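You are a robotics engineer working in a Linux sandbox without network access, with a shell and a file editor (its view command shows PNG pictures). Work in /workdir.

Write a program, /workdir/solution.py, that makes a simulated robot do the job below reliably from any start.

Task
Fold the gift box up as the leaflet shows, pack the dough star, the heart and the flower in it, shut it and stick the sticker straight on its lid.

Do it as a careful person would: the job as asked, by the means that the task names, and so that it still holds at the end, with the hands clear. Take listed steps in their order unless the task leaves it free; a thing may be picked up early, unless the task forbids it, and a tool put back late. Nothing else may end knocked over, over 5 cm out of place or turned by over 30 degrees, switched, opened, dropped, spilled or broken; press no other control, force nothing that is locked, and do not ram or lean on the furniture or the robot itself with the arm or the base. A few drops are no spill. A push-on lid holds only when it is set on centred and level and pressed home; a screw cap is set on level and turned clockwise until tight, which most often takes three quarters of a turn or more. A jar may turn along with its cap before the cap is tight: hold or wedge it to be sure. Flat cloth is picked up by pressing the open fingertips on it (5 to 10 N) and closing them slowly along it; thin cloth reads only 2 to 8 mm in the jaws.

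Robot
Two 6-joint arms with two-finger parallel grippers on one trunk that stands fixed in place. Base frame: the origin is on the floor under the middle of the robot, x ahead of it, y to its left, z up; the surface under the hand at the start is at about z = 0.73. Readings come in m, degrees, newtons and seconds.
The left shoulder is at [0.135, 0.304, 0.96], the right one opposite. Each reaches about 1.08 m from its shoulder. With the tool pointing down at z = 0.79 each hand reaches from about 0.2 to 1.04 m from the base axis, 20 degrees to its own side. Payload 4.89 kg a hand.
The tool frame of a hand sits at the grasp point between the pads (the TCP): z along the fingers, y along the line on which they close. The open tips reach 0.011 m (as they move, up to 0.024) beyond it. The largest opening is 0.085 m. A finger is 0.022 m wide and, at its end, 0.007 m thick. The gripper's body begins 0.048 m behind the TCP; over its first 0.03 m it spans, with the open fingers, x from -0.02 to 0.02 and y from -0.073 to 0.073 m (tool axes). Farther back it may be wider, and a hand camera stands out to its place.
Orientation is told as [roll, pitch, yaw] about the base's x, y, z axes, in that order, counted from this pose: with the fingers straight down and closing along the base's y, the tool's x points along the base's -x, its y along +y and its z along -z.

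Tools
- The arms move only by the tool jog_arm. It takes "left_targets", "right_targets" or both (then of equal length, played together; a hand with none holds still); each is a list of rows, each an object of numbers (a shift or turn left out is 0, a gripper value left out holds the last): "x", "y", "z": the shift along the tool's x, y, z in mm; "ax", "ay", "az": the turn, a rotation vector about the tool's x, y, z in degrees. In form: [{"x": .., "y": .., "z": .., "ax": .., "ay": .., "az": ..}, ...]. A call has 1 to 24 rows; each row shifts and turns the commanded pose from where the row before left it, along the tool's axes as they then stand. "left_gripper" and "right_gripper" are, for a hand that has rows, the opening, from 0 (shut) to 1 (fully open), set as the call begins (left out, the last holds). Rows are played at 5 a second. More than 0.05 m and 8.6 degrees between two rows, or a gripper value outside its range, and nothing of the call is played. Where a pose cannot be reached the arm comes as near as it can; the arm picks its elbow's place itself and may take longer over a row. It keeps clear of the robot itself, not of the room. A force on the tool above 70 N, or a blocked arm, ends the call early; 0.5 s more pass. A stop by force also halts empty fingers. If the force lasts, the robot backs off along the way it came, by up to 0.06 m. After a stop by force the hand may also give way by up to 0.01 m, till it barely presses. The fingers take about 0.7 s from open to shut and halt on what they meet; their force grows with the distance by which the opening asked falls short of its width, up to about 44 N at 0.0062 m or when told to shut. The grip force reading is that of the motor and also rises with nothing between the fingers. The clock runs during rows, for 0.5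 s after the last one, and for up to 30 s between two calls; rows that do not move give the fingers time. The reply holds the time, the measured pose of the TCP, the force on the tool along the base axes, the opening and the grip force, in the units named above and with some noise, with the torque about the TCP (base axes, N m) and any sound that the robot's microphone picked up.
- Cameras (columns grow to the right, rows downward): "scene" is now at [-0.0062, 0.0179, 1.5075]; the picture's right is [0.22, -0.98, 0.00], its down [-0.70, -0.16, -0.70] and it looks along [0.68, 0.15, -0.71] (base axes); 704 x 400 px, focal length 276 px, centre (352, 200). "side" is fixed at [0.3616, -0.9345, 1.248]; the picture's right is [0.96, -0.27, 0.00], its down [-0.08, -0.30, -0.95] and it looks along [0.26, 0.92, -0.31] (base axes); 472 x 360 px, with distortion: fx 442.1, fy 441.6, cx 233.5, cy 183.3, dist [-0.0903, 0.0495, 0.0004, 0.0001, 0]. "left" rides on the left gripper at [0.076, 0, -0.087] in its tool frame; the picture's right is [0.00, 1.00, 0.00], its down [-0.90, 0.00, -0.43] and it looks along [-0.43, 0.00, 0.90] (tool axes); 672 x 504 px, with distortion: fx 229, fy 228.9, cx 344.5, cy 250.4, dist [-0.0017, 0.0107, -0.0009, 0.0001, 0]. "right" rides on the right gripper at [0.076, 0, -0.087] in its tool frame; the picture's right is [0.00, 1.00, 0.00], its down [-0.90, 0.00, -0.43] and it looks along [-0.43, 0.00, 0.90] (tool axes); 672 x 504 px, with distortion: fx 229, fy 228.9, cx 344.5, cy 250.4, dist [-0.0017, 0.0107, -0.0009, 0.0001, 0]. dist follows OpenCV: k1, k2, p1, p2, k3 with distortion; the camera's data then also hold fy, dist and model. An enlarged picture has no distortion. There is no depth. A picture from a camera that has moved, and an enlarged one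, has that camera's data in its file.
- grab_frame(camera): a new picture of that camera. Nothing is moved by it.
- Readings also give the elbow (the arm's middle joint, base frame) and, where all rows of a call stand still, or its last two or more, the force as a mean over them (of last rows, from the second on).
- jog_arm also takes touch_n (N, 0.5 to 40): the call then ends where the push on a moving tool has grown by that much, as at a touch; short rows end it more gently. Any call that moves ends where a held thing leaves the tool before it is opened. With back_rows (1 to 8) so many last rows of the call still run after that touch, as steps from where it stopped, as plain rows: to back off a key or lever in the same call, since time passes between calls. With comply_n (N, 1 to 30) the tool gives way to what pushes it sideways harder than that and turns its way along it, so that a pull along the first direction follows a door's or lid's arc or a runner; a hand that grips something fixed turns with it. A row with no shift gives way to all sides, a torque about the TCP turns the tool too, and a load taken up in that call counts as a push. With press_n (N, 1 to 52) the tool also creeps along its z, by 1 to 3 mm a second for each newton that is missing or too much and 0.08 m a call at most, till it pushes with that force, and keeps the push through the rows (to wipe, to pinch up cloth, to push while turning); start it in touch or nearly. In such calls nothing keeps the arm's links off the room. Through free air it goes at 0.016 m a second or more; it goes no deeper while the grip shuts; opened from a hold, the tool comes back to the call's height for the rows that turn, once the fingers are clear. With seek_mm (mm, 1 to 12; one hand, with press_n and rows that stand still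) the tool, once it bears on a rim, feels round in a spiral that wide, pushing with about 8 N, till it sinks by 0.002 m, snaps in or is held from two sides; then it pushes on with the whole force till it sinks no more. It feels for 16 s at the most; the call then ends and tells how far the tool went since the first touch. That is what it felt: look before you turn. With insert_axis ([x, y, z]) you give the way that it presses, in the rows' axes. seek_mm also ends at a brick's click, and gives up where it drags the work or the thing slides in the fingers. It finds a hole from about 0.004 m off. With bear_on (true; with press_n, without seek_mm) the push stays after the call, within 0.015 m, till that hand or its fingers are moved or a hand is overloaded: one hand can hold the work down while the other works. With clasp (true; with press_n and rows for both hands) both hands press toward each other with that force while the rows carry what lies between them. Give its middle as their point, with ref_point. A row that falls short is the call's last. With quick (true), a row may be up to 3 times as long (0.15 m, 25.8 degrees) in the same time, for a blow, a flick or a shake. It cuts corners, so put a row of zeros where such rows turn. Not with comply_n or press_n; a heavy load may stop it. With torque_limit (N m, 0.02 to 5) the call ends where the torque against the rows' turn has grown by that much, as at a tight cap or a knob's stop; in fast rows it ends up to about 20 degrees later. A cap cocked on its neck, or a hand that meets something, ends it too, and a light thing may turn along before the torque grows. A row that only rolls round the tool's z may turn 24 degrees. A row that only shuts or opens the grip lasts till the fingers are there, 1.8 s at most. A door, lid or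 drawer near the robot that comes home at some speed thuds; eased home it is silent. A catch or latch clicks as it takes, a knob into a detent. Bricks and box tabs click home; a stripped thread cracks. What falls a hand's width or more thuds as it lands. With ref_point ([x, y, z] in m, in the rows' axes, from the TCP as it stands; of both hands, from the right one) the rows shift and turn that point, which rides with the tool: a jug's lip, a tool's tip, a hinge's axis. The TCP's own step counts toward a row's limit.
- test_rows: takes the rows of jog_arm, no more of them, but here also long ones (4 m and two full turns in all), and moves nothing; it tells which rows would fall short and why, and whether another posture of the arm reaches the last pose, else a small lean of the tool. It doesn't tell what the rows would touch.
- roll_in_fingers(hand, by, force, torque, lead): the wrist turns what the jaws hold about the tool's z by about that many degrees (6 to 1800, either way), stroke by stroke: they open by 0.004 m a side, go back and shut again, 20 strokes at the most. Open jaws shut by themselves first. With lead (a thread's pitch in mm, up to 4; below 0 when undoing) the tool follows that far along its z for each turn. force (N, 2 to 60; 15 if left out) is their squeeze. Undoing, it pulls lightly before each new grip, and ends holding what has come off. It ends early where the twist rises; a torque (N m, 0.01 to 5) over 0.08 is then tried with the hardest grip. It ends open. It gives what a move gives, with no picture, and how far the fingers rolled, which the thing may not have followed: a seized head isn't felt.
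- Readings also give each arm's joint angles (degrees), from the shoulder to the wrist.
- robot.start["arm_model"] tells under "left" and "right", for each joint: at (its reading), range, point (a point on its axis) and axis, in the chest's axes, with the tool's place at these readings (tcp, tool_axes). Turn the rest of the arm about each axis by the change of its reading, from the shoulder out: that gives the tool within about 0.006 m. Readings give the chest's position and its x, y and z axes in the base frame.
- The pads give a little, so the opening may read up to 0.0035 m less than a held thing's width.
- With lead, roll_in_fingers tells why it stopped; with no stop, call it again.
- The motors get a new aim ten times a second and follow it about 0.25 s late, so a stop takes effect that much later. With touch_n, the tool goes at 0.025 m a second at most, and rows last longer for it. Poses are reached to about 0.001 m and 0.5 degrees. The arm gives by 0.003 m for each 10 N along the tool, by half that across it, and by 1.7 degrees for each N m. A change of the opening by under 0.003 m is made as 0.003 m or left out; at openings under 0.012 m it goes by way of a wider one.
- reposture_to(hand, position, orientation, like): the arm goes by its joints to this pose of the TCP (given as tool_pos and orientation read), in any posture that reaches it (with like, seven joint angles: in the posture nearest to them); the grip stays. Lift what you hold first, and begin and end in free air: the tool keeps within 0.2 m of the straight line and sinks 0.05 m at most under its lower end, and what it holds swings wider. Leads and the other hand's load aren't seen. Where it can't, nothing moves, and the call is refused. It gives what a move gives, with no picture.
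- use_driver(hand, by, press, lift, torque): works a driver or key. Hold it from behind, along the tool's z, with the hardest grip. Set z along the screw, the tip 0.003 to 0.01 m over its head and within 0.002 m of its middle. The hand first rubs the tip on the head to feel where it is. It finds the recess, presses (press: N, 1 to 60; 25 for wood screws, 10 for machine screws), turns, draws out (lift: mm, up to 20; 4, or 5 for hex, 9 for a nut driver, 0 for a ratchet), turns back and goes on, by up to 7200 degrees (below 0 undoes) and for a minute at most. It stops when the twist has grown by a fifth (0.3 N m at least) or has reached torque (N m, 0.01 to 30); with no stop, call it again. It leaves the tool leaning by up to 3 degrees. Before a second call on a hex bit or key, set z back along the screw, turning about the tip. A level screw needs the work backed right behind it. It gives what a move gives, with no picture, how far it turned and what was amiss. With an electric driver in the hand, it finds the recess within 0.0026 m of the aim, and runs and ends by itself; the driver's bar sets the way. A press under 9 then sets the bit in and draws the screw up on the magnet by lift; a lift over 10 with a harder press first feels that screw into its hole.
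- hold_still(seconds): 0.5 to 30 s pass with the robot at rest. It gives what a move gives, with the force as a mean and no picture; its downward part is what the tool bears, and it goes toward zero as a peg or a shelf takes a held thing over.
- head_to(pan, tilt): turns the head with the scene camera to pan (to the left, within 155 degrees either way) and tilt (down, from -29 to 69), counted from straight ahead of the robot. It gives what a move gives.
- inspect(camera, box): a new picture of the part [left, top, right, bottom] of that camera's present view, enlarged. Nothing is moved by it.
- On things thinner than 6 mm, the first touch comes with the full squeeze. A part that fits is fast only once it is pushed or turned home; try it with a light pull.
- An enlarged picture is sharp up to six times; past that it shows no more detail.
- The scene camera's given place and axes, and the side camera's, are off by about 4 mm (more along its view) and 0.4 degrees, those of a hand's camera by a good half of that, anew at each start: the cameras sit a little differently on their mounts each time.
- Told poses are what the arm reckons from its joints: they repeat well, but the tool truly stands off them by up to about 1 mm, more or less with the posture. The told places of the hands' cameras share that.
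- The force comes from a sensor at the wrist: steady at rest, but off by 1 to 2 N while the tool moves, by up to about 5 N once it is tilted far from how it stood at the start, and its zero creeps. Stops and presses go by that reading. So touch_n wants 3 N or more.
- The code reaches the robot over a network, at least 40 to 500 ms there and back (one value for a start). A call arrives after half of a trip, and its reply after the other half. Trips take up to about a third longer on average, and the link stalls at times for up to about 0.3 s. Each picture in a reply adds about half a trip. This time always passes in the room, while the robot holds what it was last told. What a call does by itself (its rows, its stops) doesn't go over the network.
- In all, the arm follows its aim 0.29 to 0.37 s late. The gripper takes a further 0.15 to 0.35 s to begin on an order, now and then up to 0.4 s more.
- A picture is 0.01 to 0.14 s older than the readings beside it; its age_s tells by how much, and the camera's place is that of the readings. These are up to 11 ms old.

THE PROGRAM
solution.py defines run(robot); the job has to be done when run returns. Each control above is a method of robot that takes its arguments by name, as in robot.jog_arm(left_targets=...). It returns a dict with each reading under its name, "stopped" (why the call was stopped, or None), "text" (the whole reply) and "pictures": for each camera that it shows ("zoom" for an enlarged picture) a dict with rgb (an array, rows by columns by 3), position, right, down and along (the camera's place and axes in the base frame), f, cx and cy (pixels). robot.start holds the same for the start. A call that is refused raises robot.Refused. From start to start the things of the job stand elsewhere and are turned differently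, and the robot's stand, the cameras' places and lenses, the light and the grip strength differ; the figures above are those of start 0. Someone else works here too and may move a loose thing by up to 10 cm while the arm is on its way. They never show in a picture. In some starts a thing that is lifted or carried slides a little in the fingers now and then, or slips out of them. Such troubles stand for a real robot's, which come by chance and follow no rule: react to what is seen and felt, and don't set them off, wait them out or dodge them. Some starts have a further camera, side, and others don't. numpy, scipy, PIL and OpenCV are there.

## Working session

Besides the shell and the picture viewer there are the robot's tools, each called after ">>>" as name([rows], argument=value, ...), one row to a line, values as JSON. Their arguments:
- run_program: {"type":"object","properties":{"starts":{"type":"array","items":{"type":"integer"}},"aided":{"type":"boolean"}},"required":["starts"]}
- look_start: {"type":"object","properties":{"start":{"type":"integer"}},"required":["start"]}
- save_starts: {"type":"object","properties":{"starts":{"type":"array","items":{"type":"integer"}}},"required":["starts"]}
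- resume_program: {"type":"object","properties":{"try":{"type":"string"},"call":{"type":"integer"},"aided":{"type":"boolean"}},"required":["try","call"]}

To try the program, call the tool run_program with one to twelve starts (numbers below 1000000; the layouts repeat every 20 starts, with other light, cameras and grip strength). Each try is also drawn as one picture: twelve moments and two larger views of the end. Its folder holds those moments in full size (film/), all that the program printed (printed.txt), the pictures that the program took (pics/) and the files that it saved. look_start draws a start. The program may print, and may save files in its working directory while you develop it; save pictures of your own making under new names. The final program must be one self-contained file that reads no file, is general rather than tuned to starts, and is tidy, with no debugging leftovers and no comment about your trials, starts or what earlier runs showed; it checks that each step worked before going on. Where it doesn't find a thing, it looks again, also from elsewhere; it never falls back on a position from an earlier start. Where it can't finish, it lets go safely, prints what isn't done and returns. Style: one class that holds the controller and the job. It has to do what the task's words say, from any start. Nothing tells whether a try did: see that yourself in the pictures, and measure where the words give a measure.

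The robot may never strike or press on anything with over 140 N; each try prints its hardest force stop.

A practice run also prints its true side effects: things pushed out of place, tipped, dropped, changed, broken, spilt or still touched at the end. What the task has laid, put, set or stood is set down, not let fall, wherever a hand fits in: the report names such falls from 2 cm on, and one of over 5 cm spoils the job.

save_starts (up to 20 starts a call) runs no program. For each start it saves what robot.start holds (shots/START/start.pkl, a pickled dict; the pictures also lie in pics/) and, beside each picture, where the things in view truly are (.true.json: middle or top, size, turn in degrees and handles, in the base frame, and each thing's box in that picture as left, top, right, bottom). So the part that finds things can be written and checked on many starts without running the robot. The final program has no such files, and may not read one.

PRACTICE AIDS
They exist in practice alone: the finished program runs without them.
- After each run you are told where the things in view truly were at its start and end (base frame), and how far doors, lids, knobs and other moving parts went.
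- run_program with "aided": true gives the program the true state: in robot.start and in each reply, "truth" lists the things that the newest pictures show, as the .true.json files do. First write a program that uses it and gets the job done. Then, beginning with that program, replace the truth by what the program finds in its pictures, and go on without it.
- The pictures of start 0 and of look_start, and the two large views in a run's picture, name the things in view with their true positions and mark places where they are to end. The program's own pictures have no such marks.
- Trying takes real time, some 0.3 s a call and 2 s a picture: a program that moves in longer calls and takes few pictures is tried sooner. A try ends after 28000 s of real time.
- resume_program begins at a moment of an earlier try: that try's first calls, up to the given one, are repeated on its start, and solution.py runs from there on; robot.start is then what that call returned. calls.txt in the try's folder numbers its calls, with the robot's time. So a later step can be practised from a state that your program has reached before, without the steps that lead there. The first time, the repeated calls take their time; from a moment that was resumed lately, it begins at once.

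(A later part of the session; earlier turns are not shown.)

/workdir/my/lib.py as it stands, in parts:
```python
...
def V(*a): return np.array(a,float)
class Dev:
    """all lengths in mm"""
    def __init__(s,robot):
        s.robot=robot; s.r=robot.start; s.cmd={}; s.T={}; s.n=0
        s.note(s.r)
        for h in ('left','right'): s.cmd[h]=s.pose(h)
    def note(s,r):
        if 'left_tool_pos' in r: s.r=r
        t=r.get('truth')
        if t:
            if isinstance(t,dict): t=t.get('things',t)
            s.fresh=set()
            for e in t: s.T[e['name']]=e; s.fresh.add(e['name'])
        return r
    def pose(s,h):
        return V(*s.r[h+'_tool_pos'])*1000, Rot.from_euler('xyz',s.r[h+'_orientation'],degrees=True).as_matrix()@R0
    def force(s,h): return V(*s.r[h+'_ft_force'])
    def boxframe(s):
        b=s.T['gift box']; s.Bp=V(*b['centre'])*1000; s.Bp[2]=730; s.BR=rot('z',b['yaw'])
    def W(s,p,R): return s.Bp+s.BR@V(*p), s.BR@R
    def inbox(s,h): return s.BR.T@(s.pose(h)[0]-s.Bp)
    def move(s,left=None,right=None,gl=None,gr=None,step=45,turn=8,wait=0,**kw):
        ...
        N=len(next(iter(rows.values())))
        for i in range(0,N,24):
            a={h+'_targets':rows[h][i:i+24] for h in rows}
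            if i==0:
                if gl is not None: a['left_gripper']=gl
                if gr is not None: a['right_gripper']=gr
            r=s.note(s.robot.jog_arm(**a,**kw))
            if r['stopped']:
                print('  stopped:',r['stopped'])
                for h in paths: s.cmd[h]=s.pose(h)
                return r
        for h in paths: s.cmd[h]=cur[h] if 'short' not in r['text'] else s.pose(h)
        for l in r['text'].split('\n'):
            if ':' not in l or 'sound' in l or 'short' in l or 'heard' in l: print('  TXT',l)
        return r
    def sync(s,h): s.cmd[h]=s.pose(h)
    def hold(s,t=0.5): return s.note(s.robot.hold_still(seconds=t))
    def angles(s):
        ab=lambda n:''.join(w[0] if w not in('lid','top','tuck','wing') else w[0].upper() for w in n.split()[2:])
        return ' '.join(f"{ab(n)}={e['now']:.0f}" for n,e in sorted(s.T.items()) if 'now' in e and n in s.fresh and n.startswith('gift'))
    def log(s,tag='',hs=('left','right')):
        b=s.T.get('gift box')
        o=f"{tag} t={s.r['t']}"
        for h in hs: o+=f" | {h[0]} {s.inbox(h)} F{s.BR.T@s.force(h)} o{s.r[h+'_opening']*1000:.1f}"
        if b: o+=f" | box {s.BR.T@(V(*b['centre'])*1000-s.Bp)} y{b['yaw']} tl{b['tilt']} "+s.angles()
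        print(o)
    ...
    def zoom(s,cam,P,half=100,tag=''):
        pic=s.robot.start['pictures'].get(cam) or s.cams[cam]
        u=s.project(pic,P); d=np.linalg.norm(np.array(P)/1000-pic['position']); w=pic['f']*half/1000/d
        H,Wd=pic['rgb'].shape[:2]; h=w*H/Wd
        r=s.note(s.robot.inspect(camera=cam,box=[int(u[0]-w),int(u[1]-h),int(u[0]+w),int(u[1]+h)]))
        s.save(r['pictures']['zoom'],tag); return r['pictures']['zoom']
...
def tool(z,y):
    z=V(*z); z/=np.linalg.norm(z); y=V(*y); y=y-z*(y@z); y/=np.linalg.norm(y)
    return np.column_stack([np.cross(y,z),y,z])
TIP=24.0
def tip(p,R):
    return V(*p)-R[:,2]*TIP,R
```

>>> run_program(starts=[3], aided=true)

```text
start 3: the program ran to its end; ended at 46 s after 30 calls; force stops 0; side effects: home box is still touched; picture: runs/006_start3/film.png
truly, at the start (base frame, m): gift box middle [0.649, 0.024, 0.731], turned -80.0 degrees; dough star middle [0.665, 0.351, 0.739], turned -47.0 degrees; gift box inside top [0.653, 0.024, 0.733], turned -80.0 degrees; heart middle [0.76, 0.276, 0.739], turned -90.0 degrees; flower middle [0.918, 0.359, 0.739], turned -170.0 degrees; sticker middle [0.847, -0.273, 0.805], turned -109.0 degrees; gift box right front ear middle [0.585, -0.098, 0.731], turned to -0.0 degrees (shut 90.0, open 0.0); gift box front wall middle [0.566, 0.01, 0.731], turned to 0.0 degrees (shut 90.0, open 0.0); gift box right outer wall middle [0.668, -0.091, 0.731], turned to -0.0 degrees (shut 90.0, open 0.0); gift box right wall top middle [0.673, -0.121, 0.731], turned to 0.0 degrees (shut 90.0, open 0.0); gift box right inner wall middle [0.678, -0.151, 0.731], turned to 0.0 degrees (shut 90.0, open 0.0); leg piece middle [0.629, 0.499, 0.735], turned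 25.0 degrees; gift box right back ear middle [0.748, -0.071, 0.731], turned to 0.0 degrees (shut 90.0, open 0.0); dough bead middle [0.71, 0.485, 0.748], turned 90.0 degrees; gift box left front ear middle [0.549, 0.118, 0.731], turned to -0.0 degrees (shut 90.0, open 0.0); gift box back wall middle [0.732, 0.038, 0.731], turned to -0.0 degrees (shut 90.0, open 0.0)
truly, at the end (base frame, m): gift box middle [0.655, 0.025, 0.731], turned -79.0 degrees; dough star middle [0.665, 0.351, 0.739], turned -47.0 degrees; gift box inside top [0.659, 0.026, 0.733], turned -79.0 degrees; heart middle [0.76, 0.276, 0.739], turned -90.0 degrees; flower middle [0.918, 0.359, 0.739], turned -170.0 degrees; sticker middle [0.847, -0.273, 0.805], turned -109.0 degrees; gift box left outer wall middle [0.633, 0.139, 0.732], turned to 0.0 degrees (shut 90.0, open 0.0); gift box left back ear middle [0.715, 0.149, 0.732], turned to 0.0 degrees (shut 90.0, open 0.0); gift box left wall top middle [0.627, 0.169, 0.732], turned to -0.0 degrees (shut 90.0, open 0.0); gift box back wall middle [0.738, 0.041, 0.731], turned to 0.0 degrees (shut 90.0, open 0.0); gift box front wall middle [0.573, 0.009, 0.732], turned to 0.0 degrees (shut 90.0, open 0.0); gift box left front ear middle [0.553, 0.117, 0.732], turned to 0.0 degrees (shut 90.0, open 0.0); gift box right front ear middle [0.596, -0.098, 0.732], turned to 0.0 degrees (shut 90.0, open 0.0); gift box left inner wall middle [0.621, 0.199, 0.732], turned to -0.0 degrees (shut 90.0, open 0.0); gift box left lid wing middle [0.801, 0.153, 0.732], turned to 0.0 degrees (shut 90.0, open 0.0); gift box lid middle [0.819, 0.057, 0.731], turned to -0.0 degrees (shut 90.0, open 0.0)
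truly, parts that move: gift box right front ear turns from 90 (shut) to 0 (open) degrees: -0 at the start, -0 to -0 on the way, 0 at the end; gift box front wall turns from 90 (shut) to 0 (open) degrees: 0 at the start, 0 to 0 on the way, 0 at the end; gift box right outer wall turns from 90 (shut) to 0 (open) degrees: -0 at the start, -0 to -0 on the way, -0 at the end; gift box right wall top turns from 90 (shut) to 0 (open) degrees: 0 at the start, 0 to 0 on the way, -0 at the end; gift box right inner wall turns from 90 (shut) to 0 (open) degrees: 0 at the start, 0 to 0 on the way, 0 at the end; gift box right back ear turns from 90 (shut) to 0 (open) degrees: 0 at the start, 0 to 0 on the way, 0 at the end; gift box left front ear turns from 90 (shut) to 0 (open) degrees: -0 at the start, -0 to -0 on the way, 0 at the end; gift box back wall turns from 90 (shut) to 0 (open) degrees: -0 at the start, -0 to -0 on the way, 0 at the end
-115.    27.7] F[ 0.5 -0.3 -0.6] o0.0 | box [0.1 6.1 1. ] y-79.0 tl0 bw=-0 fw=-0 lbe=0 lfe=0 liw=-0 lLW=0 low=0 lwT=-0 rfe=0 row=0
a6 t=27.0 | l [-62.   19.7  28.7] F[0.4 0.4 1.7] o0.0 | r [  50.3 -114.5   30.5] F[ 0.2 -0.2 -0.1] o0.0 | box [0.1 6.1 1. ] y-79.0 tl0 bw=-0 fw=0 lbe=0 lfe=0 liw=-0 lLW=0 low=0 lwT=-0 rfe=0 row=0
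a10 t=29.4 | l [-62.   19.7  28.7] F[0.5 0.2 1.6] o0.0 | r [  50.2 -114.6   34.3] F[ 0.1  0.2 -0.3] o0.0 | box [0.1 6.1 1. ] y-79.0 tl0 bw=-0 fw=0 lbe=0 lfe=0 liw=-0 lLW=0 low=0 lwT=-0 rfe=0 row=-0
a15 t=32.1 | l [-62.   19.7  28.7] F[0.7 0.6 1.6] o0.0 | r [  50.5 -113.3   38.3] F[ 0.2  0.3 -0.3] o0.0 | box [0.1 6.1 1. ] y-79.0 tl0 bw=-0 fw=0 lbe=0 lfe=0 liw=-0 lLW=0 low=0 lwT=-0 rfe=0 row=-0
a20 t=34.7 | l [-61.9  19.7  28.7] F[0.8 0.6 1.5] o0.0 | r [  49.7 -111.5   43.7] F[ 0.6 -0.3 -0.7] o0.0 | box [0.1 6.1 1. ] y-79.0 tl0 bw=-0 fw=0 lbe=0 lfe=0 liw=-0 lLW=0 low=0 lwT=-0 rfe=0 row=-0
a30 t=37.8 | l [-62.   19.7  28.7] F[0.7 0.4 1.4] o0.0 | r [  49.9 -107.5   52.5] F[ 0.   0.1 -0.1] o0.0 | box [0.1 6.1 1. ] y-79.0 tl0 bw=-0 fw=0 lbe=0 lfe=0 liw=-0 lLW=0 low=0 lwT=-0 rfe=0 row=-0
a45 t=41.4 | l [-61.9  19.7  28.7] F[0.6 0.7 1.8] o0.0 | r [ 50.4 -98.9  63.5] F[ 0.2  0.1 -0.2] o0.0 | box [0.1 6.1 1. ] y-79.0 tl0 bw=-0 fw=0 lbe=0 lfe=0 liw=-0 low=0 lwT=-0 rfe=0 row=-0 rwT=-0
lift t=41.4 | l [-61.9  19.7  28.7] F[0.6 0.7 1.8] o0.0 | r [ 50.4 -98.9  63.5] F[ 0.2  0.1 -0.2] o0.0 | box [0.1 6.1 1. ] y-79.0 tl0 bw=-0 fw=0 lbe=0 lfe=0 liw=-0 low=0 lwT=-0 rfe=0 row=-0 rwT=-0
rel t=45.4 | l [-62.   19.7  28.7] F[0.7 0.4 1.5] o0.0 | r [  50.1 -140.1   69.5] F[0.2 0.3 0. ] o0.0 | box [0.1 6.1 1. ] y-79.0 tl0 bw=0 fw=0 lbe=0 lfe=0 liw=-0 lLW=0 low=0 lwT=-0 L=-0 rfe=0
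t: 45.4
left_tool_pos: [0.6576, 0.0885, 0.7587]
left_orientation: [0.1, -30.0, -80.0]
left_ft_force: [0.5, -0.6, 1.5]
left_mean force: [0.52, -0.56, 1.52]
left_ft_torque: [0.14, 0.06, -0.02]
left_opening: 0.0
left_gripper_force: 19.6
left_joint angles: [7.6, 41.8, 0.0, 104.5, 156.3, 61.6, -69.7]
left_elbow: [0.3402, 0.3751, 1.2771]
right_tool_pos: [0.5197, -0.0497, 0.7995]
right_orientation: [-0.2, 0.0, 10.1]
right_ft_force: [0.3, -0.1, 0.0]
right_mean force: [0.4, -0.21, -0.2]
right_ft_torque: [-0.02, 0.01, 0.02]
right_opening: 0.0
right_gripper_force: 22.2
right_joint angles: [25.8, 29.5, 0.0, 107.7, 137.2, 90.2, 15.8]
right_elbow: [0.2461, -0.3219, 1.33]
chest position: [-0.0002, -0.0, 0.96]
chest axes: [[1.0, 0.0, 0.0], [0.0, 1.0, 0.0], [0.0, 0.0, 1.0]]
head pan, tilt: [2.5, 45.5]
```

```bash
cd /workdir; head -12 runs/006_start3/printed.txt | cut -c1-200; cat runs/006_start3/calls.txt | head -12
```

```text
cam side [-86.6   0.  -50. ]
above t=5.7 | l [-62.   19.8  40.5] F[0.7 0.4 1.4] o0.0 | r [  49.8 -127.8   36.3] F[ 0.7 -0.1  0.6] o0.0 | box [0. 0. 1.] y-80.0 tl0 bw=-0 fw=0 lbe=0 lfe=-0 liw=0 lLW=0 low=-0 lwT=0 rfe=-0 row=-0
  stopped: stopped in row 10 (left hand): the force on the tool changed by as much as was asked; the commanded pose now lies on the row's line, as far along as the tool got
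hold t=9.9 | l [-62.   19.8  28.6] F[0.6 0.9 2.9] o0.0 | r [  49.8 -127.8   36.3] F[0.5 0.1 0.5] o0.0 | box [0. 0. 1.] y-80.0 tl0 bw=0 fw=0 lbe=0 lfe=0 liw=-0 lLW=0 low=0 lwT=-0 rfe=-0 row=0
  stopped: stopped in row 15 (right hand): the force on the tool changed by as much as was asked; the commanded pose now lies on the row's line, as far along as the tool got
table t=14.9 | l [-61.9  19.7  28.7] F[0.6 0.4 1.7] o0.0 | r [  49.8 -128.2   23.8] F[0.5 0.  0.6] o0.0 | box [0. 0. 1.] y-80.0 tl0 bw=0 fw=0 lbe=0 lfe=0 liw=-0 lLW=0 low=0 lwT=-0 rfe=-0 row=0
up t=17.2 | l [-62.   19.7  28.7] F[0.5 0.5 1.4] o0.0 | r [  49.5 -128.    24.8] F[ 0.3  0.6 -0.1] o0.0 | box [0. 0. 1.] y-80.0 tl0 bw=0 fw=0 lbe=0 lfe=0 liw=-0 lLW=-0 low=0 lwT=-0 rfe=-0 row=0
edge t=21.8 | l [-62.   19.7  28.7] F[0.4 1.  1.5] o0.0 | r [  50.3 -115.    25. ] F[0.3 0.  0.3] o0.0 | box [0.1 6.1 1. ] y-79.0 tl0 bw=0 fw=-0 lbe=0 lfe=0 liw=-0 lLW=0 low=0 lwT=-0 rfe=0 row=0
a3 t=24.5 | l [-61.9  19.7  28.7] F[0.5 0.2 1.7] o0.0 | r [  50.2 -115.    27.7] F[ 0.5 -0.3 -0.6] o0.0 | box [0.1 6.1 1. ] y-79.0 tl0 bw=-0 fw=-0 lbe=0 lfe=0 liw=-0 lLW=0 low=0 lwT=-0 rfe=0 row=0
a6 t=27.0 | l [-62.   19.7  28.7] F[0.4 0.4 1.7] o0.0 | r [  50.3 -114.5   30.5] F[ 0.2 -0.2 -0.1] o0.0 | box [0.1 6.1 1. ] y-79.0 tl0 bw=-0 fw=0 lbe=0 lfe=0 liw=-0 lLW=0 low=0 lwT=-0 rfe=0 row=0
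a10 t=29.4 | l [-62.   19.7  28.7] F[0.5 0.2 1.6] o0.0 | r [  50.2 -114.6   34.3] F[ 0.1  0.2 -0.3] o0.0 | box [0.1 6.1 1. ] y-79.0 tl0 bw=-0 fw=0 lbe=0 lfe=0 liw=-0 lLW=0 low=0 lwT=-0 rfe=0 row=-0
a15 t=32.1 | l [-62.   19.7  28.7] F[0.7 0.6 1.6] o0.0 | r [  50.5 -113.3   38.3] F[ 0.2  0.3 -0.3] o0.0 | box [0.1 6.1 1. ] y-79.0 tl0 bw=-0 fw=0 lbe=0 lfe=0 liw=-0 lLW=0 low=0 lwT=-0 rfe=0 row=-0
1 3.0 s jog_arm
2 4.5 s jog_arm
3 5.7 s hold_still
4 8.7 s jog_arm
5 9.9 s hold_still
6 13.7 s jog_arm
7 14.9 s hold_still
8 15.9 s jog_arm
9 17.2 s hold_still
10 20.6 s jog_arm
11 21.8 s hold_still
12 22.0 s inspect
```

```bash
cd /workdir; python3 - <<'E'
s=open('/workdir/my/lib.py').read()
s=s.replace("class Dev:","""def print(*a):
    open('log.txt','a').write(' '.join(map(str,a))+'\\n')
def f1(v): return '('+','.join(f'{x:.1f}' for x in v)+')'
class Dev:""")
s=s.replace("""print('  stopped:',r['stopped'])""","""print('  STOP',r['stopped'][:70].replace('stopped in ','').replace('the force on the tool changed by as much','touch')[:60])""")
s=s.replace("""o+=f" | {h[0]} {s.inbox(h)} F{s.BR.T@s.force(h)} o{s.r[h+'_opening']*1000:.1f}\"""","""o+=f" {h[0].upper()}{f1(s.BR.T@(s.pose(h)[0]+s.pose(h)[1][:,2]*TIP-s.Bp))} F{f1(s.BR.T@s.force(h))}"+(f" o{s.r[h+'_opening']*1000:.1f}" if s.r[h+'_opening']>0.0003 else '')""")
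s=s.replace("""f" | box {s.BR.T@(V(*b['centre'])*1000-s.Bp)} y{b['yaw']} tl{b['tilt']} \"""","""f" box{f1(s.BR.T@(V(*b['centre'])*1000-s.Bp))} y{b['yaw']:.0f} t{b['tilt']} \"""")
s=s.replace("and n.startswith('gift'))","and n.startswith('gift') and abs(e['now'])>0.5)")
s=s.replace("""o=f"{tag} t={s.r['t']}\"""","""o=f"{tag} #{s.calls}\"""")
s=s.replace("s.T={}; s.n=0","s.T={}; s.n=0; s.calls=-1").replace("    def note(s,r):\n","    def note(s,r):\n        s.calls+=1\n")
open('/workdir/my/lib.py','w').write(s)
E
cat > my/e2.py <<'E'
def run(robot):
    d=Dev(robot); d.boxframe()
    RL=tool([0.5,0,-0.866],[0,1,0])
    RR=tool([0,0,-1],[-1,0,0])
    d.move(left=d.W(*tip([-50,20,120],RL)),right=d.W(*tip([50,-128,100],RR)),gl=0,gr=0)
    d.move(left=d.W(*tip([-50,20,20],RL)),right=d.W(*tip([50,-128,12],RR)))
    d.move(left=d.W(*tip([-50,20,0],RL)),touch_n=4,step=2); 
    p,R=d.cmd['left']; d.move(left=(p+V(0,0,-6),R),wait=3); d.log('hold')
    P=lambda x,y,z:d.W(*tip([x,y,z],RR))
    z=0.7
    d.move(right=P(50,-128,z),wait=2); d.log('up')
    d.move(right=P(50,-115,z),touch_n=4,step=1); d.hold(); d.log('edge')
    y=d.inbox('right')[1]+1
    d.move(right=P(50,y,z),wait=2); d.log('push')
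    for a in (3,6,10,15,20,30,45):
        a_=np.radians(a)
        d.move(right=P(50,y+55*(1-np.cos(a_))+1.5*np.sin(a_)*0,z+55*np.sin(a_)),step=2,wait=2); d.log(f'a{a}')
    d.zoom('side',d.W([50,-80,30],RR)[0],120,'lift')
    d.log('lift')
    d.move(right=P(50,-140,z+45)); d.hold(2); 
    d.zoom('side',d.W([50,-80,30],RR)[0],120,'rel'); d.log('rel')
E
cat my/lib.py my/e2.py > solution.py
cat > my/l <<'E'
#!/bin/bash
cat $(ls -d /workdir/runs/* | tail -1)/log.txt
E
chmod +x my/l
```

```text
(no output)
```

>>> run_program(starts=[3], aided=true)

```text
start 3: the program ran to its end; ended at 34 s after 19 calls; force stops 0; side effects: home box is still touched; picture: runs/007_start3/film.png
truly, at the start (base frame, m): gift box middle [0.649, 0.024, 0.731], turned -80.0 degrees; dough star middle [0.665, 0.351, 0.739], turned -47.0 degrees; gift box inside top [0.653, 0.024, 0.733], turned -80.0 degrees; heart middle [0.76, 0.276, 0.739], turned -90.0 degrees; flower middle [0.918, 0.359, 0.739], turned -170.0 degrees; sticker middle [0.847, -0.273, 0.805], turned -109.0 degrees; gift box right front ear middle [0.585, -0.098, 0.731], turned to -0.0 degrees (shut 90.0, open 0.0); gift box front wall middle [0.566, 0.01, 0.731], turned to 0.0 degrees (shut 90.0, open 0.0); gift box right outer wall middle [0.668, -0.091, 0.731], turned to -0.0 degrees (shut 90.0, open 0.0); gift box right wall top middle [0.673, -0.121, 0.731], turned to 0.0 degrees (shut 90.0, open 0.0); gift box right inner wall middle [0.678, -0.151, 0.731], turned to 0.0 degrees (shut 90.0, open 0.0); leg piece middle [0.629, 0.499, 0.735], turned 25.0 degrees; gift box right back ear middle [0.748, -0.071, 0.731], turned to 0.0 degrees (shut 90.0, open 0.0); dough bead middle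 [0.71, 0.485, 0.748], turned 90.0 degrees; gift box left front ear middle [0.549, 0.118, 0.731], turned to -0.0 degrees (shut 90.0, open 0.0); gift box back wall middle [0.732, 0.038, 0.731], turned to -0.0 degrees (shut 90.0, open 0.0)
truly, at the end (base frame, m): gift box middle [0.652, 0.024, 0.731], turned -79.0 degrees; dough star middle [0.665, 0.351, 0.739], turned -47.0 degrees; gift box inside top [0.656, 0.024, 0.733], turned -79.0 degrees; heart middle [0.76, 0.276, 0.739], turned -90.0 degrees; flower middle [0.918, 0.359, 0.739], turned -170.0 degrees; sticker middle [0.847, -0.273, 0.805], turned -109.0 degrees; gift box left outer wall middle [0.629, 0.137, 0.732], turned to 0.0 degrees (shut 90.0, open 0.0); gift box left back ear middle [0.711, 0.147, 0.732], turned to 0.0 degrees (shut 90.0, open 0.0); gift box left wall top middle [0.623, 0.168, 0.732], turned to -0.0 degrees (shut 90.0, open 0.0); gift box back wall middle [0.734, 0.04, 0.731], turned to 0.0 degrees (shut 90.0, open 0.0); gift box front wall middle [0.57, 0.007, 0.732], turned to 0.0 degrees (shut 90.0, open 0.0); gift box right front ear middle [0.592, -0.1, 0.732], turned to -0.0 degrees (shut 90.0, open 0.0); gift box left front ear middle [0.549, 0.115, 0.732], turned to 0.0 degrees (shut 90.0, open 0.0); gift box left inner wall middle [0.617, 0.197, 0.732], turned to -0.0 degrees (shut 90.0, open 0.0); gift box left lid wing middle [0.797, 0.152, 0.731], turned to 0.0 degrees (shut 90.0, open 0.0); gift box lid middle [0.815, 0.056, 0.731], turned to -0.0 degrees (shut 90.0, open 0.0)
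truly, parts that move: gift box right front ear turns from 90 (shut) to 0 (open) degrees: -0 at the start, -0 to -0 on the way, -0 at the end; gift box front wall turns from 90 (shut) to 0 (open) degrees: 0 at the start, 0 to 0.1 on the way, 0 at the end; gift box right outer wall turns from 90 (shut) to 0 (open) degrees: -0 at the start, -0 to -0 on the way, 0 at the end; gift box right wall top turns from 90 (shut) to 0 (open) degrees: 0 at the start, 0 to 0 on the way, 0 at the end; gift box right inner wall turns from 90 (shut) to 0 (open) degrees: 0 at the start, 0 to 0 on the way, 0 at the end; gift box right back ear turns from 90 (shut) to 0 (open) degrees: 0 at the start, 0 to 0 on the way, 0 at the end; gift box left front ear turns from 90 (shut) to 0 (open) degrees: -0 at the start, -0 to -0 on the way, 0 at the end; gift box back wall turns from 90 (shut) to 0 (open) degrees: -0 at the start, -0 to -0 on the way, 0 at the end
```

```bash
cd /workdir; my/l
```

```text
  STOP row 8 (left hand): touch
hold #4 L(-49.7,19.8,7.8) F(-0.4,-2.5,13.6) R(49.8,-128.1,12.5) F(0.7,0.1,0.4) box(0.0,0.0,1.0) y-80 t0 
up #5 L(-49.7,19.8,7.8) F(-0.6,-1.9,13.7) R(50.0,-128.6,1.7) F(0.4,-0.1,0.5) box(0.0,0.0,1.0) y-80 t0 
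  STOP row 11 (right hand): the force on the tool changed by as mu
edge #7 L(-50.1,20.8,8.0) F(-0.0,0.9,2.7) R(50.2,-120.1,1.2) F(0.2,-0.2,-0.1) box(0.5,3.0,1.0) y-79 t0 
push #8 L(-50.0,20.8,8.0) F(0.3,1.1,2.7) R(49.9,-119.3,0.5) F(0.0,-0.3,-0.1) box(0.5,3.0,1.0) y-79 t0 
a3 #9 L(-50.0,20.8,8.0) F(0.4,0.6,2.4) R(50.0,-119.4,3.5) F(0.4,0.1,-0.6) box(0.5,3.0,1.0) y-79 t0 
a6 #10 L(-50.0,20.8,8.0) F(0.2,1.1,2.5) R(50.2,-119.3,6.3) F(0.2,0.1,-0.5) box(0.5,3.0,1.0) y-79 t0 
a10 #11 L(-50.0,20.7,8.0) F(0.2,0.7,2.6) R(50.2,-118.2,10.2) F(0.2,-0.0,0.0) box(0.5,3.0,1.0) y-79 t0 
a15 #12 L(-50.0,20.7,8.0) F(0.3,0.6,2.5) R(49.5,-117.3,14.6) F(0.4,-0.1,-0.6) box(0.5,3.0,1.0) y-79 t0 
a20 #13 L(-50.0,20.7,8.0) F(0.4,1.0,2.6) R(49.6,-115.6,19.4) F(0.5,0.1,-0.6) box(0.5,3.0,1.0) y-79 t0 
a30 #14 L(-50.0,20.7,8.0) F(0.4,0.9,2.5) R(50.1,-112.0,28.1) F(0.3,-0.5,-0.5) box(0.5,3.0,1.0) y-79 t0 
a45 #15 L(-50.0,20.7,8.0) F(0.4,0.9,2.4) R(50.0,-103.3,39.0) F(0.4,-0.4,-0.2) box(0.5,3.0,1.0) y-79 t0 
lift #16 L(-50.0,20.7,8.0) F(0.4,0.9,2.4) R(50.0,-103.3,39.0) F(0.4,-0.4,-0.2) box(0.5,3.0,1.0) y-79 t0 
rel #19 L(-49.9,20.7,8.0) F(-0.1,0.8,2.7) R(50.1,-140.3,44.9) F(0.1,0.6,0.2) box(0.5,3.0,1.0) y-79 t0 
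```

```bash
cd /workdir; cat >> my/lib.py <<'E'
def bear(d,h,n=25,rows=8):
    p,R=d.cmd[h]
    r=d.note(d.robot.jog_arm(**{h+'_targets':[dict(x=0.)]*rows},press_n=n,bear_on=True,insert_axis=[float(v) for v in R.T@V(0,0,-1)]))
    print('  bear',r['stopped'],[l for l in r['text'].split('\n') if not l.startswith(('left','right','t:','chest','head'))])
    d.sync(h)
E
cat > my/e2.py <<'E'
def run(robot):
    d=Dev(robot); d.boxframe()
    RL=tool([0.5,0,-0.866],[0,1,0])
    RR=tool([0,0,-1],[-1,0,0])
    d.move(left=d.W(*tip([-50,20,120],RL)),right=d.W(*tip([50,-128,100],RR)),gl=0,gr=0)
    d.move(left=d.W(*tip([-50,20,11],RL)),right=d.W(*tip([50,-128,12],RR)))
    bear(d,'left',30); d.log('hold')
    P=lambda x,y,z:d.W(*tip([x,y,z],RR))
    z=0.7
    d.move(right=P(50,-128,z),wait=2); d.log('up')
    for y in (-124,-123,-122,-121):
        d.move(right=P(50,y,z),wait=3); d.log(f'y{y}')
    for a in (3,6,10,15,20,30,45):
        a_=np.radians(a)
        d.move(right=P(50,y+55*(1-np.cos(a_))+1.5*np.sin(a_)*0,z+55*np.sin(a_)),step=2,wait=3); d.log(f'a{a}')
    d.zoom('side',d.W([50,-80,30],RR)[0],120,'lift')
    d.log('lift')
    d.move(right=P(50,-140,z+45)); d.hold(2); 
    d.zoom('side',d.W([50,-80,30],RR)[0],120,'rel'); d.log('rel')
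E
cat my/lib.py my/e2.py > solution.py
```

```text
(no output)
```

>>> run_program(starts=[3], aided=true)

```text
start 3: the program ran to its end; ended at 35 s after 19 calls; force stops 0; side effects: home box is still touched; picture: runs/008_start3/film.png
truly, at the start (base frame, m): gift box middle [0.649, 0.024, 0.731], turned -80.0 degrees; dough star middle [0.665, 0.351, 0.739], turned -47.0 degrees; gift box inside top [0.653, 0.024, 0.733], turned -80.0 degrees; heart middle [0.76, 0.276, 0.739], turned -90.0 degrees; flower middle [0.918, 0.359, 0.739], turned -170.0 degrees; sticker middle [0.847, -0.273, 0.805], turned -109.0 degrees; gift box right front ear middle [0.585, -0.098, 0.731], turned to -0.0 degrees (shut 90.0, open 0.0); gift box front wall middle [0.566, 0.01, 0.731], turned to 0.0 degrees (shut 90.0, open 0.0); gift box right outer wall middle [0.668, -0.091, 0.731], turned to -0.0 degrees (shut 90.0, open 0.0); gift box right wall top middle [0.673, -0.121, 0.731], turned to 0.0 degrees (shut 90.0, open 0.0); gift box right inner wall middle [0.678, -0.151, 0.731], turned to 0.0 degrees (shut 90.0, open 0.0); leg piece middle [0.629, 0.499, 0.735], turned 25.0 degrees; gift box right back ear middle [0.748, -0.071, 0.731], turned to 0.0 degrees (shut 90.0, open 0.0); dough bead middle [0.71, 0.485, 0.748], turned 90.0 degrees; gift box left front ear middle [0.549, 0.118, 0.731], turned to -0.0 degrees (shut 90.0, open 0.0); gift box back wall middle [0.732, 0.038, 0.731], turned to -0.0 degrees (shut 90.0, open 0.0)
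truly, at the end (base frame, m): gift box middle [0.65, 0.024, 0.731], turned -80.0 degrees; dough star middle [0.665, 0.351, 0.739], turned -47.0 degrees; gift box inside top [0.654, 0.024, 0.733], turned -80.0 degrees; heart middle [0.76, 0.276, 0.739], turned -90.0 degrees; flower middle [0.918, 0.359, 0.739], turned -170.0 degrees; sticker middle [0.847, -0.273, 0.805], turned -109.0 degrees; gift box left outer wall middle [0.63, 0.138, 0.732], turned to 0.1 degrees (shut 90.0, open 0.0); gift box left back ear middle [0.713, 0.146, 0.732], turned to 0.0 degrees (shut 90.0, open 0.0); gift box left wall top middle [0.625, 0.168, 0.732], turned to -0.0 degrees (shut 90.0, open 0.0); gift box back wall middle [0.733, 0.038, 0.731], turned to 0.0 degrees (shut 90.0, open 0.0); gift box front wall middle [0.568, 0.009, 0.732], turned to 1.3 degrees (shut 90.0, open 0.0); gift box right front ear middle [0.587, -0.099, 0.732], turned to -0.0 degrees (shut 90.0, open 0.0); gift box left front ear middle [0.55, 0.118, 0.732], turned to 0.0 degrees (shut 90.0, open 0.0); gift box left inner wall middle [0.62, 0.198, 0.732], turned to -0.0 degrees (shut 90.0, open 0.0); gift box left lid wing middle [0.799, 0.148, 0.732], turned to 0.0 degrees (shut 90.0, open 0.0); gift box lid middle [0.814, 0.052, 0.732], turned to -0.0 degrees (shut 90.0, open 0.0)
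truly, parts that move: gift box right front ear turns from 90 (shut) to 0 (open) degrees: -0 at the start, -0 to -0 on the way, -0 at the end; gift box front wall turns from 90 (shut) to 0 (open) degrees: 0 at the start, 0 to 1.8 on the way, 1.3 at the end; gift box right outer wall turns from 90 (shut) to 0 (open) degrees: -0 at the start, -0 to -0 on the way, -0 at the end; gift box right wall top turns from 90 (shut) to 0 (open) degrees: 0 at the start, 0 to 0 on the way, 0 at the end; gift box right inner wall turns from 90 (shut) to 0 (open) degrees: 0 at the start, 0 to 0 on the way, 0 at the end; gift box right back ear turns from 90 (shut) to 0 (open) degrees: 0 at the start, 0 to 0 on the way, 0 at the end; gift box left front ear turns from 90 (shut) to 0 (open) degrees: -0 at the start, -0 to -0 on the way, 0 at the end; gift box back wall turns from 90 (shut) to 0 (open) degrees: -0 at the start, -0 to -0 on the way, 0 at the end
```

```bash
cd /workdir; my/l
```

```text
  bear None []
hold #3 L(-49.6,19.8,7.5) F(-1.4,-6.9,30.4) R(49.7,-128.4,12.5) F(0.7,0.5,0.3) box(0.0,0.0,1.0) y-80 t0 
up #4 L(-49.6,19.9,7.5) F(-1.4,-6.8,30.8) R(49.9,-127.2,1.0) F(0.3,0.2,0.5) box(0.0,0.0,1.0) y-80 t0 
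y-124 #5 L(-49.6,19.9,7.5) F(-1.3,-6.5,30.3) R(50.1,-123.7,0.9) F(0.1,0.1,0.2) box(0.0,0.0,1.0) y-80 t0 
y-123 #6 L(-49.6,20.0,7.5) F(-1.3,-6.3,30.3) R(50.3,-123.1,1.0) F(0.6,-0.4,0.2) box(0.0,0.0,1.0) y-80 t0 
y-122 #7 L(-49.5,20.1,7.5) F(-0.9,-5.5,29.9) R(49.9,-122.4,1.0) F(1.4,-3.4,0.1) box(0.0,0.0,1.0) y-80 t0 
y-121 #8 L(-49.5,20.3,7.5) F(-0.8,-4.9,29.7) R(50.2,-122.1,1.0) F(0.7,-3.3,0.2) box(0.0,0.0,1.0) y-80 t0 
a3 #9 L(-49.3,20.8,7.6) F(-0.5,-4.1,29.6) R(50.4,-121.8,3.0) F(0.4,-2.7,-1.1) box(0.2,1.0,1.0) y-80 t0 fw=2
a6 #10 L(-49.3,20.7,7.6) F(-0.7,-3.9,29.7) R(49.9,-120.4,6.9) F(0.2,-0.3,-0.3) box(0.2,1.0,1.0) y-80 t0 fw=1
a10 #11 L(-49.3,20.8,7.6) F(-0.4,-3.7,29.7) R(49.8,-119.6,10.5) F(1.0,0.0,-0.5) box(0.2,1.0,1.0) y-80 t0 fw=1
a15 #12 L(-49.3,20.8,7.6) F(-0.7,-3.7,29.7) R(50.0,-118.8,15.2) F(0.1,-0.1,-0.6) box(0.2,1.0,1.0) y-80 t0 fw=1
a20 #13 L(-49.3,20.8,7.6) F(-0.7,-3.7,29.6) R(50.3,-117.8,19.6) F(0.7,-0.1,-1.0) box(0.2,1.0,1.0) y-80 t0 fw=1
a30 #14 L(-49.3,20.9,7.6) F(-0.5,-3.7,29.6) R(50.0,-113.5,28.1) F(0.3,0.1,0.1) box(0.2,1.0,1.0) y-80 t0 fw=1
a45 #15 L(-49.3,20.9,7.6) F(-0.3,-3.4,29.4) R(50.1,-104.4,39.4) F(-0.2,-0.2,-0.4) box(0.2,1.0,1.0) y-80 t0 fw=1
lift #16 L(-49.3,20.9,7.6) F(-0.3,-3.4,29.4) R(50.1,-104.4,39.4) F(-0.2,-0.2,-0.4) box(0.2,1.0,1.0) y-80 t0 fw=1
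rel #19 L(-49.3,21.0,7.6) F(-0.7,-3.1,29.6) R(50.0,-139.7,45.2) F(0.5,0.7,0.2) box(0.2,1.0,1.0) y-80 t0 fw=1
```

```bash
cd /workdir; cat > my/e2.py <<'E'
def run(robot):
    d=Dev(robot); d.boxframe()
    RL=tool([0.35,-0.35,-0.866],[1,1,0])
    RR=tool([0,0,-1],[-1,0,0])
    X=25
    d.move(left=d.W(*tip([X-10,40,120],RL)),right=d.W(*tip([X,-128,100],RR)),gl=0,gr=0)
    d.move(left=d.W(*tip([X-10,40,11],RL)),right=d.W(*tip([X,-128,12],RR)))
    bear(d,'left',30); d.log('hold')
    P=lambda x,y,z:d.W(*tip([x,y,z],RR))
    z=0.7
    d.move(right=P(X,-126,z),wait=2); d.log('up')
    ax=[float(v) for v in RR.T@V(0,1,0)]
    d.move(right=P(X,-126,z),wait=5,press_n=7,insert_axis=ax); d.sync('right'); d.log('press')
    for i in range(3):
        p,R=d.cmd['right']
        d.move(right=(p+V(0,0,8),R),step=2,press_n=7,insert_axis=ax); d.sync('right'); d.log('lift')
    d.zoom('side',d.W([X,-80,30],RR)[0],120,'lift'); d.log('z')
    def at(a):
        c,s=np.cos(np.radians(a)),np.sin(np.radians(a))
        if a<=90: return P(X,-56.5-(55*c+1.5*s)-11,1.5+55*s-min(12,a/4))
        return P(X,-56.5-(43*c+1.5*s)-11,1.5+43*s-1.5*c)
    a0=30
    for a1 in (45,70,90,110,130):
        d.move(right=[at(a) for a in np.arange(a0,a1+1,5)],wait=3); d.log(f'a{a1}')
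        a0=max(30,a1-50)
        d.move(right=[at(a) for a in np.arange(a1,a0-1,-10)],wait=1); d.log(f'rel')
    d.move(right=P(X,-140,60)); d.hold(2); d.log('rel')
    d.hold(10); d.log('10s')
    d.hold(30); d.log('40s')
    d.zoom('side',d.W([X,-80,30],RR)[0],120,'rel'); d.log('rel')
E
cat my/lib.py my/e2.py > solution.py
```

```text
(no output)
```

>>> run_program(starts=[3], aided=true)

```text
start 3: the program ran to its end; ended at 92 s after 24 calls; force stops 0; side effects: home box is still touched; picture: runs/009_start3/film.png
truly, at the start (base frame, m): gift box middle [0.649, 0.024, 0.731], turned -80.0 degrees; dough star middle [0.665, 0.351, 0.739], turned -47.0 degrees; gift box inside top [0.653, 0.024, 0.733], turned -80.0 degrees; heart middle [0.76, 0.276, 0.739], turned -90.0 degrees; flower middle [0.918, 0.359, 0.739], turned -170.0 degrees; sticker middle [0.847, -0.273, 0.805], turned -109.0 degrees; gift box right front ear middle [0.585, -0.098, 0.731], turned to -0.0 degrees (shut 90.0, open 0.0); gift box front wall middle [0.566, 0.01, 0.731], turned to 0.0 degrees (shut 90.0, open 0.0); gift box right outer wall middle [0.668, -0.091, 0.731], turned to -0.0 degrees (shut 90.0, open 0.0); gift box right wall top middle [0.673, -0.121, 0.731], turned to 0.0 degrees (shut 90.0, open 0.0); gift box right inner wall middle [0.678, -0.151, 0.731], turned to 0.0 degrees (shut 90.0, open 0.0); leg piece middle [0.629, 0.499, 0.735], turned 25.0 degrees; gift box right back ear middle [0.748, -0.071, 0.731], turned to 0.0 degrees (shut 90.0, open 0.0); dough bead middle [0.71, 0.485, 0.748], turned 90.0 degrees; gift box left front ear middle [0.549, 0.118, 0.731], turned to -0.0 degrees (shut 90.0, open 0.0); gift box back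 wall middle [0.732, 0.038, 0.731], turned to -0.0 degrees (shut 90.0, open 0.0)
truly, at the end (base frame, m): gift box middle [0.651, 0.024, 0.731], turned -80.0 degrees; dough star middle [0.665, 0.351, 0.739], turned -47.0 degrees; gift box inside top [0.655, 0.024, 0.733], turned -80.0 degrees; heart middle [0.76, 0.276, 0.739], turned -90.0 degrees; flower middle [0.918, 0.359, 0.739], turned -170.0 degrees; sticker middle [0.847, -0.273, 0.805], turned -109.0 degrees; gift box back wall middle [0.734, 0.038, 0.732], turned to 0.2 degrees (shut 90.0, open 0.0); gift box front wall middle [0.568, 0.01, 0.732], turned to 0.1 degrees (shut 90.0, open 0.0); gift box right back ear middle [0.751, -0.071, 0.732], turned to 0.1 degrees (shut 90.0, open 0.0); gift box lid middle [0.815, 0.051, 0.732], turned to -0.1 degrees (shut 90.0, open 0.0); gift box right outer wall middle [0.67, -0.091, 0.732], turned to 0.2 degrees (shut 90.0, open 0.0); gift box left back ear middle [0.714, 0.146, 0.732], turned to 0.1 degrees (shut 90.0, open 0.0); gift box right front ear middle [0.588, -0.098, 0.732], turned to -0.0 degrees (shut 90.0, open 0.0); gift box left outer wall middle [0.632, 0.138, 0.732], turned to 0.2 degrees (shut 90.0, open 0.0); gift box right wall top middle [0.675, -0.121, 0.732], turned to -0.0 degrees (shut 90.0, open 0.0); gift box right lid wing middle [0.832, -0.044, 0.732], turned to -0.0 degrees (shut 90.0, open 0.0)
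truly, parts that move: gift box right front ear turns from 90 (shut) to 0 (open) degrees: -0 at the start, -0 to -0 on the way, -0 at the end; gift box front wall turns from 90 (shut) to 0 (open) degrees: 0 at the start, 0 to 5.6 on the way, 0.1 at the end; gift box right outer wall turns from 90 (shut) to 0 (open) degrees: -0 at the start, -0 to 0.2 on the way, 0.2 at the end; gift box right wall top turns from 90 (shut) to 0 (open) degrees: 0 at the start, 0 to 0 on the way, -0 at the end; gift box right inner wall turns from 90 (shut) to 0 (open) degrees: 0 at the start, 0 to 0 on the way, 0 at the end; gift box right back ear turns from 90 (shut) to 0 (open) degrees: 0 at the start, 0 to 0.1 on the way, 0.1 at the end; gift box left front ear turns from 90 (shut) to 0 (open) degrees: -0 at the start, -0 to -0 on the way, -0 at the end; gift box back wall turns from 90 (shut) to 0 (open) degrees: -0 at the start, -0 to 0.5 on the way, 0.2 at the end
```

```bash
cd /workdir; my/l
```

```text
  bear None []
hold #3 L(15.3,39.9,7.6) F(-1.8,-8.0,28.4) R(24.7,-128.7,11.6) F(-0.4,0.3,0.4) box(0.0,0.0,1.0) y-80 t0 
up #4 L(15.3,40.0,7.6) F(-1.7,-7.8,28.4) R(24.5,-127.0,0.5) F(0.4,0.4,0.7) box(0.0,0.0,1.0) y-80 t0 
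press #5 L(15.3,41.2,7.4) F(-1.0,-3.2,28.8) R(24.8,-121.9,0.3) F(1.6,-6.6,1.5) box(0.2,1.0,1.0) y-80 t0 
lift #6 L(15.4,41.4,7.4) F(-0.3,-3.0,29.1) R(25.0,-120.9,6.9) F(-0.0,-5.3,-1.7) box(0.2,1.0,2.0) y-80 t1 fw=6
lift #7 L(15.4,41.5,7.4) F(-0.1,-2.7,28.9) R(24.4,-117.5,16.7) F(0.3,0.2,-0.4) box(0.2,1.0,1.0) y-80 t0 
lift #8 L(15.4,41.5,7.4) F(-0.2,-2.9,28.8) R(25.2,-109.4,24.8) F(0.5,-0.1,0.1) box(0.2,1.0,1.0) y-80 t0 
z #9 L(15.4,41.5,7.4) F(-0.2,-2.9,28.8) R(25.2,-109.4,24.8) F(0.5,-0.1,0.1) box(0.2,1.0,1.0) y-80 t0 
a45 #10 L(15.4,41.6,7.4) F(-0.2,-2.6,29.0) R(24.3,-107.5,28.3) F(0.5,-0.1,-0.4) box(0.2,1.0,1.0) y-80 t0 
rel #11 L(15.4,41.6,7.4) F(-0.1,-2.4,29.1) R(24.8,-113.9,24.0) F(0.1,0.4,0.4) box(0.2,1.0,1.0) y-80 t0 
a70 #12 L(15.4,41.6,7.4) F(0.2,-2.8,29.0) R(24.5,-87.8,41.0) F(0.3,-0.2,-0.1) box(0.2,1.0,1.0) y-80 t0 
rel #13 L(15.4,41.6,7.4) F(-0.2,-2.4,28.8) R(24.1,-116.3,21.4) F(0.2,0.3,-0.2) box(0.2,1.0,1.0) y-80 t0 
a90 #14 L(15.4,41.7,7.4) F(0.1,-2.4,28.7) R(24.4,-69.5,44.1) F(0.1,-0.4,0.0) box(0.3,2.0,1.0) y-80 t0 
rel #15 L(15.4,41.7,7.4) F(0.1,-1.9,28.8) R(24.3,-111.5,26.5) F(0.5,0.2,0.1) box(0.3,2.0,1.0) y-80 t0 
a110 #16 L(15.5,41.7,7.4) F(-0.1,-2.2,28.7) R(24.5,-54.9,41.5) F(0.3,0.0,-0.2) box(0.3,2.0,1.0) y-80 t0 
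rel #17 L(15.7,41.9,7.6) F(0.3,-2.3,28.7) R(24.5,-96.4,35.8) F(0.7,0.6,0.4) box(0.3,2.0,1.0) y-80 t0 
a130 #18 L(15.7,41.9,7.6) F(0.4,-1.7,28.8) R(24.8,-40.9,34.1) F(0.4,-0.2,0.0) box(0.3,2.0,1.0) y-80 t0 
rel #19 L(15.7,41.9,7.6) F(0.5,-2.0,28.6) R(23.9,-78.6,42.3) F(0.4,0.3,-0.2) box(0.3,2.0,1.0) y-80 t0 
rel #21 L(15.7,41.9,7.6) F(0.2,-2.0,28.8) R(24.6,-139.7,59.1) F(0.4,0.6,-0.3) box(0.3,2.0,1.0) y-80 t0 
10s #22 L(15.7,42.0,7.6) F(0.6,-2.0,28.6) R(24.6,-139.7,59.1) F(0.3,0.9,-0.1) box(0.3,2.0,1.0) y-80 t0 
40s #23 L(15.8,42.2,7.6) F(0.5,-1.2,28.6) R(24.6,-139.7,59.1) F(0.2,0.7,-0.5) box(0.3,2.0,1.0) y-80 t0 
rel #24 L(15.8,42.2,7.6) F(0.5,-1.2,28.6) R(24.6,-139.7,59.1) F(0.2,0.7,-0.5) box(0.3,2.0,1.0) y-80 t0 
```

```bash
cd /workdir; cat > my/e2.py <<'E'
def run(robot):
    d=Dev(robot); d.boxframe()
    RL=tool([0.5,-0.2,-0.866],[0,1,0])
    RR=tool([0,0,-1],[-1,0,0])
    X=25
    d.move(left=d.W(*tip([0,5,120],RL)),right=d.W(*tip([X,-128,100],RR)),gl=0,gr=0)
    d.move(left=d.W(*tip([0,5,13],RL)),right=d.W(*tip([X,-128,12],RR)))
    bear(d,'left',30); d.log('hold')
    P=lambda x,y,z:d.W(*tip([x,y,z],RR))
    z=0.3
    d.move(right=P(X,-126,z),wait=2); d.log('up')
    ax=[float(v) for v in RR.T@V(0,1,0)]
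    d.move(right=P(X,-126,z),wait=5,press_n=10,insert_axis=ax); d.log('press')
    def at(a):
        c,s=np.cos(np.radians(a)),np.sin(np.radians(a))
        if a<=90: return P(X,-56.5-(55*c+1.5*s)-11,z+55*s-min(11,max(0,a-20)/3))
        return P(X,-56.5-(43*c+1.5*s)-11,1.5+43*s-1.5*c)
    d.move(right=[at(a) for a in (3,7,12,17,22,27,32,38,45)],wait=2); d.log('lift')
    d.zoom('side',d.W([X,-80,30],RR)[0],120,'lift'); d.log('z')
    d.sync('right')
    a0=45
    for a1 in (70,90,110,130):
        d.move(right=[at(a) for a in np.arange(a0,a1+1,5)],wait=3); d.log(f'a{a1}')
        a0=max(30,a1-50)
        d.move(right=[at(a) for a in np.arange(a1,a0-1,-10)],wait=1); d.log(f'rel')
    d.move(right=P(X,-140,60)); d.hold(2); d.log('rel')
    d.hold(10); d.log('10s')
    d.hold(30); d.log('40s')
    d.zoom('side',d.W([X,-80,30],RR)[0],120,'rel'); d.log('rel')
E
cat my/lib.py my/e2.py > solution.py
```

```text
(no output)
```

>>> run_program(starts=[3], aided=true)

```text
start 3: the program ran to its end; ended at 85 s after 20 calls; force stops 0; side effects: home box is still touched; picture: runs/010_start3/film.png
truly, at the start (base frame, m): gift box middle [0.649, 0.024, 0.731], turned -80.0 degrees; dough star middle [0.665, 0.351, 0.739], turned -47.0 degrees; gift box inside top [0.653, 0.024, 0.733], turned -80.0 degrees; heart middle [0.76, 0.276, 0.739], turned -90.0 degrees; flower middle [0.918, 0.359, 0.739], turned -170.0 degrees; sticker middle [0.847, -0.273, 0.805], turned -109.0 degrees; gift box right front ear middle [0.585, -0.098, 0.731], turned to -0.0 degrees (shut 90.0, open 0.0); gift box front wall middle [0.566, 0.01, 0.731], turned to 0.0 degrees (shut 90.0, open 0.0); gift box right outer wall middle [0.668, -0.091, 0.731],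 turned to -0.0 degrees (shut 90.0, open 0.0); gift box right wall top middle [0.673, -0.121, 0.731], turned to 0.0 degrees (shut 90.0, open 0.0); gift box right inner wall middle [0.678, -0.151, 0.731], turned to 0.0 degrees (shut 90.0, open 0.0); leg piece middle [0.629, 0.499, 0.735], turned 25.0 degrees; gift box right back ear middle [0.748, -0.071, 0.731], turned to 0.0 degrees (shut 90.0, open 0.0); dough bead middle [0.71, 0.485, 0.748], turned 90.0 degrees; gift box left front ear middle [0.549, 0.118, 0.731], turned to -0.0 degrees (shut 90.0, open 0.0); gift box back wall middle [0.732, 0.038, 0.731], turned to -0.0 degrees (shut 90.0, open 0.0)
truly, at the end (base frame, m): gift box middle [0.653, 0.024, 0.731], turned -80.0 degrees; dough star middle [0.665, 0.351, 0.739], turned -47.0 degrees; gift box inside top [0.657, 0.025, 0.733], turned -80.0 degrees; heart middle [0.76, 0.276, 0.739], turned -90.0 degrees; flower middle [0.918, 0.359, 0.739], turned -170.0 degrees; sticker middle [0.847, -0.273, 0.805], turned -109.0 degrees; gift box back wall middle [0.736, 0.039, 0.732], turned to 0.0 degrees (shut 90.0, open 0.0); gift box front wall middle [0.571, 0.009, 0.732], turned to 0.0 degrees (shut 90.0, open 0.0); gift box left outer wall middle [0.632, 0.138, 0.732], turned to 0.8 degrees (shut 90.0, open 0.0); gift box left back ear middle [0.715, 0.147, 0.732], turned to 0.0 degrees (shut 90.0, open 0.0); gift box right outer wall middle [0.674, -0.09, 0.732], turned to 0.1 degrees (shut 90.0, open 0.0); gift box right front ear middle [0.591, -0.099, 0.732], turned to 0.0 degrees (shut 90.0, open 0.0); gift box left front ear middle [0.552, 0.117, 0.732], turned to 0.0 degrees (shut 90.0, open 0.0); gift box left wall top middle [0.627, 0.169,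 0.732], turned to -0.0 degrees (shut 90.0, open 0.0); gift box right back ear middle [0.754, -0.069, 0.732], turned to 0.1 degrees (shut 90.0, open 0.0); gift box lid middle [0.817, 0.054, 0.732], turned to -0.1 degrees (shut 90.0, open 0.0)
truly, parts that move: gift box right front ear turns from 90 (shut) to 0 (open) degrees: -0 at the start, -0 to 0.1 on the way, 0 at the end; gift box front wall turns from 90 (shut) to 0 (open) degrees: 0 at the start, 0 to 0 on the way, 0 at the end; gift box right outer wall turns from 90 (shut) to 0 (open) degrees: -0 at the start, -0 to 0.1 on the way, 0.1 at the end; gift box right wall top turns from 90 (shut) to 0 (open) degrees: 0 at the start, 0 to 0 on the way, -0 at the end; gift box right inner wall turns from 90 (shut) to 0 (open) degrees: 0 at the start, 0 to 0 on the way, 0 at the end; gift box right back ear turns from 90 (shut) to 0 (open) degrees: 0 at the start, 0 to 0.1 on the way, 0.1 at the end; gift box left front ear turns from 90 (shut) to 0 (open) degrees: -0 at the start, -0 to -0 on the way, 0 at the end; gift box back wall turns from 90 (shut) to 0 (open) degrees: -0 at the start, -0 to 0.1 on the way, 0 at the end
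```

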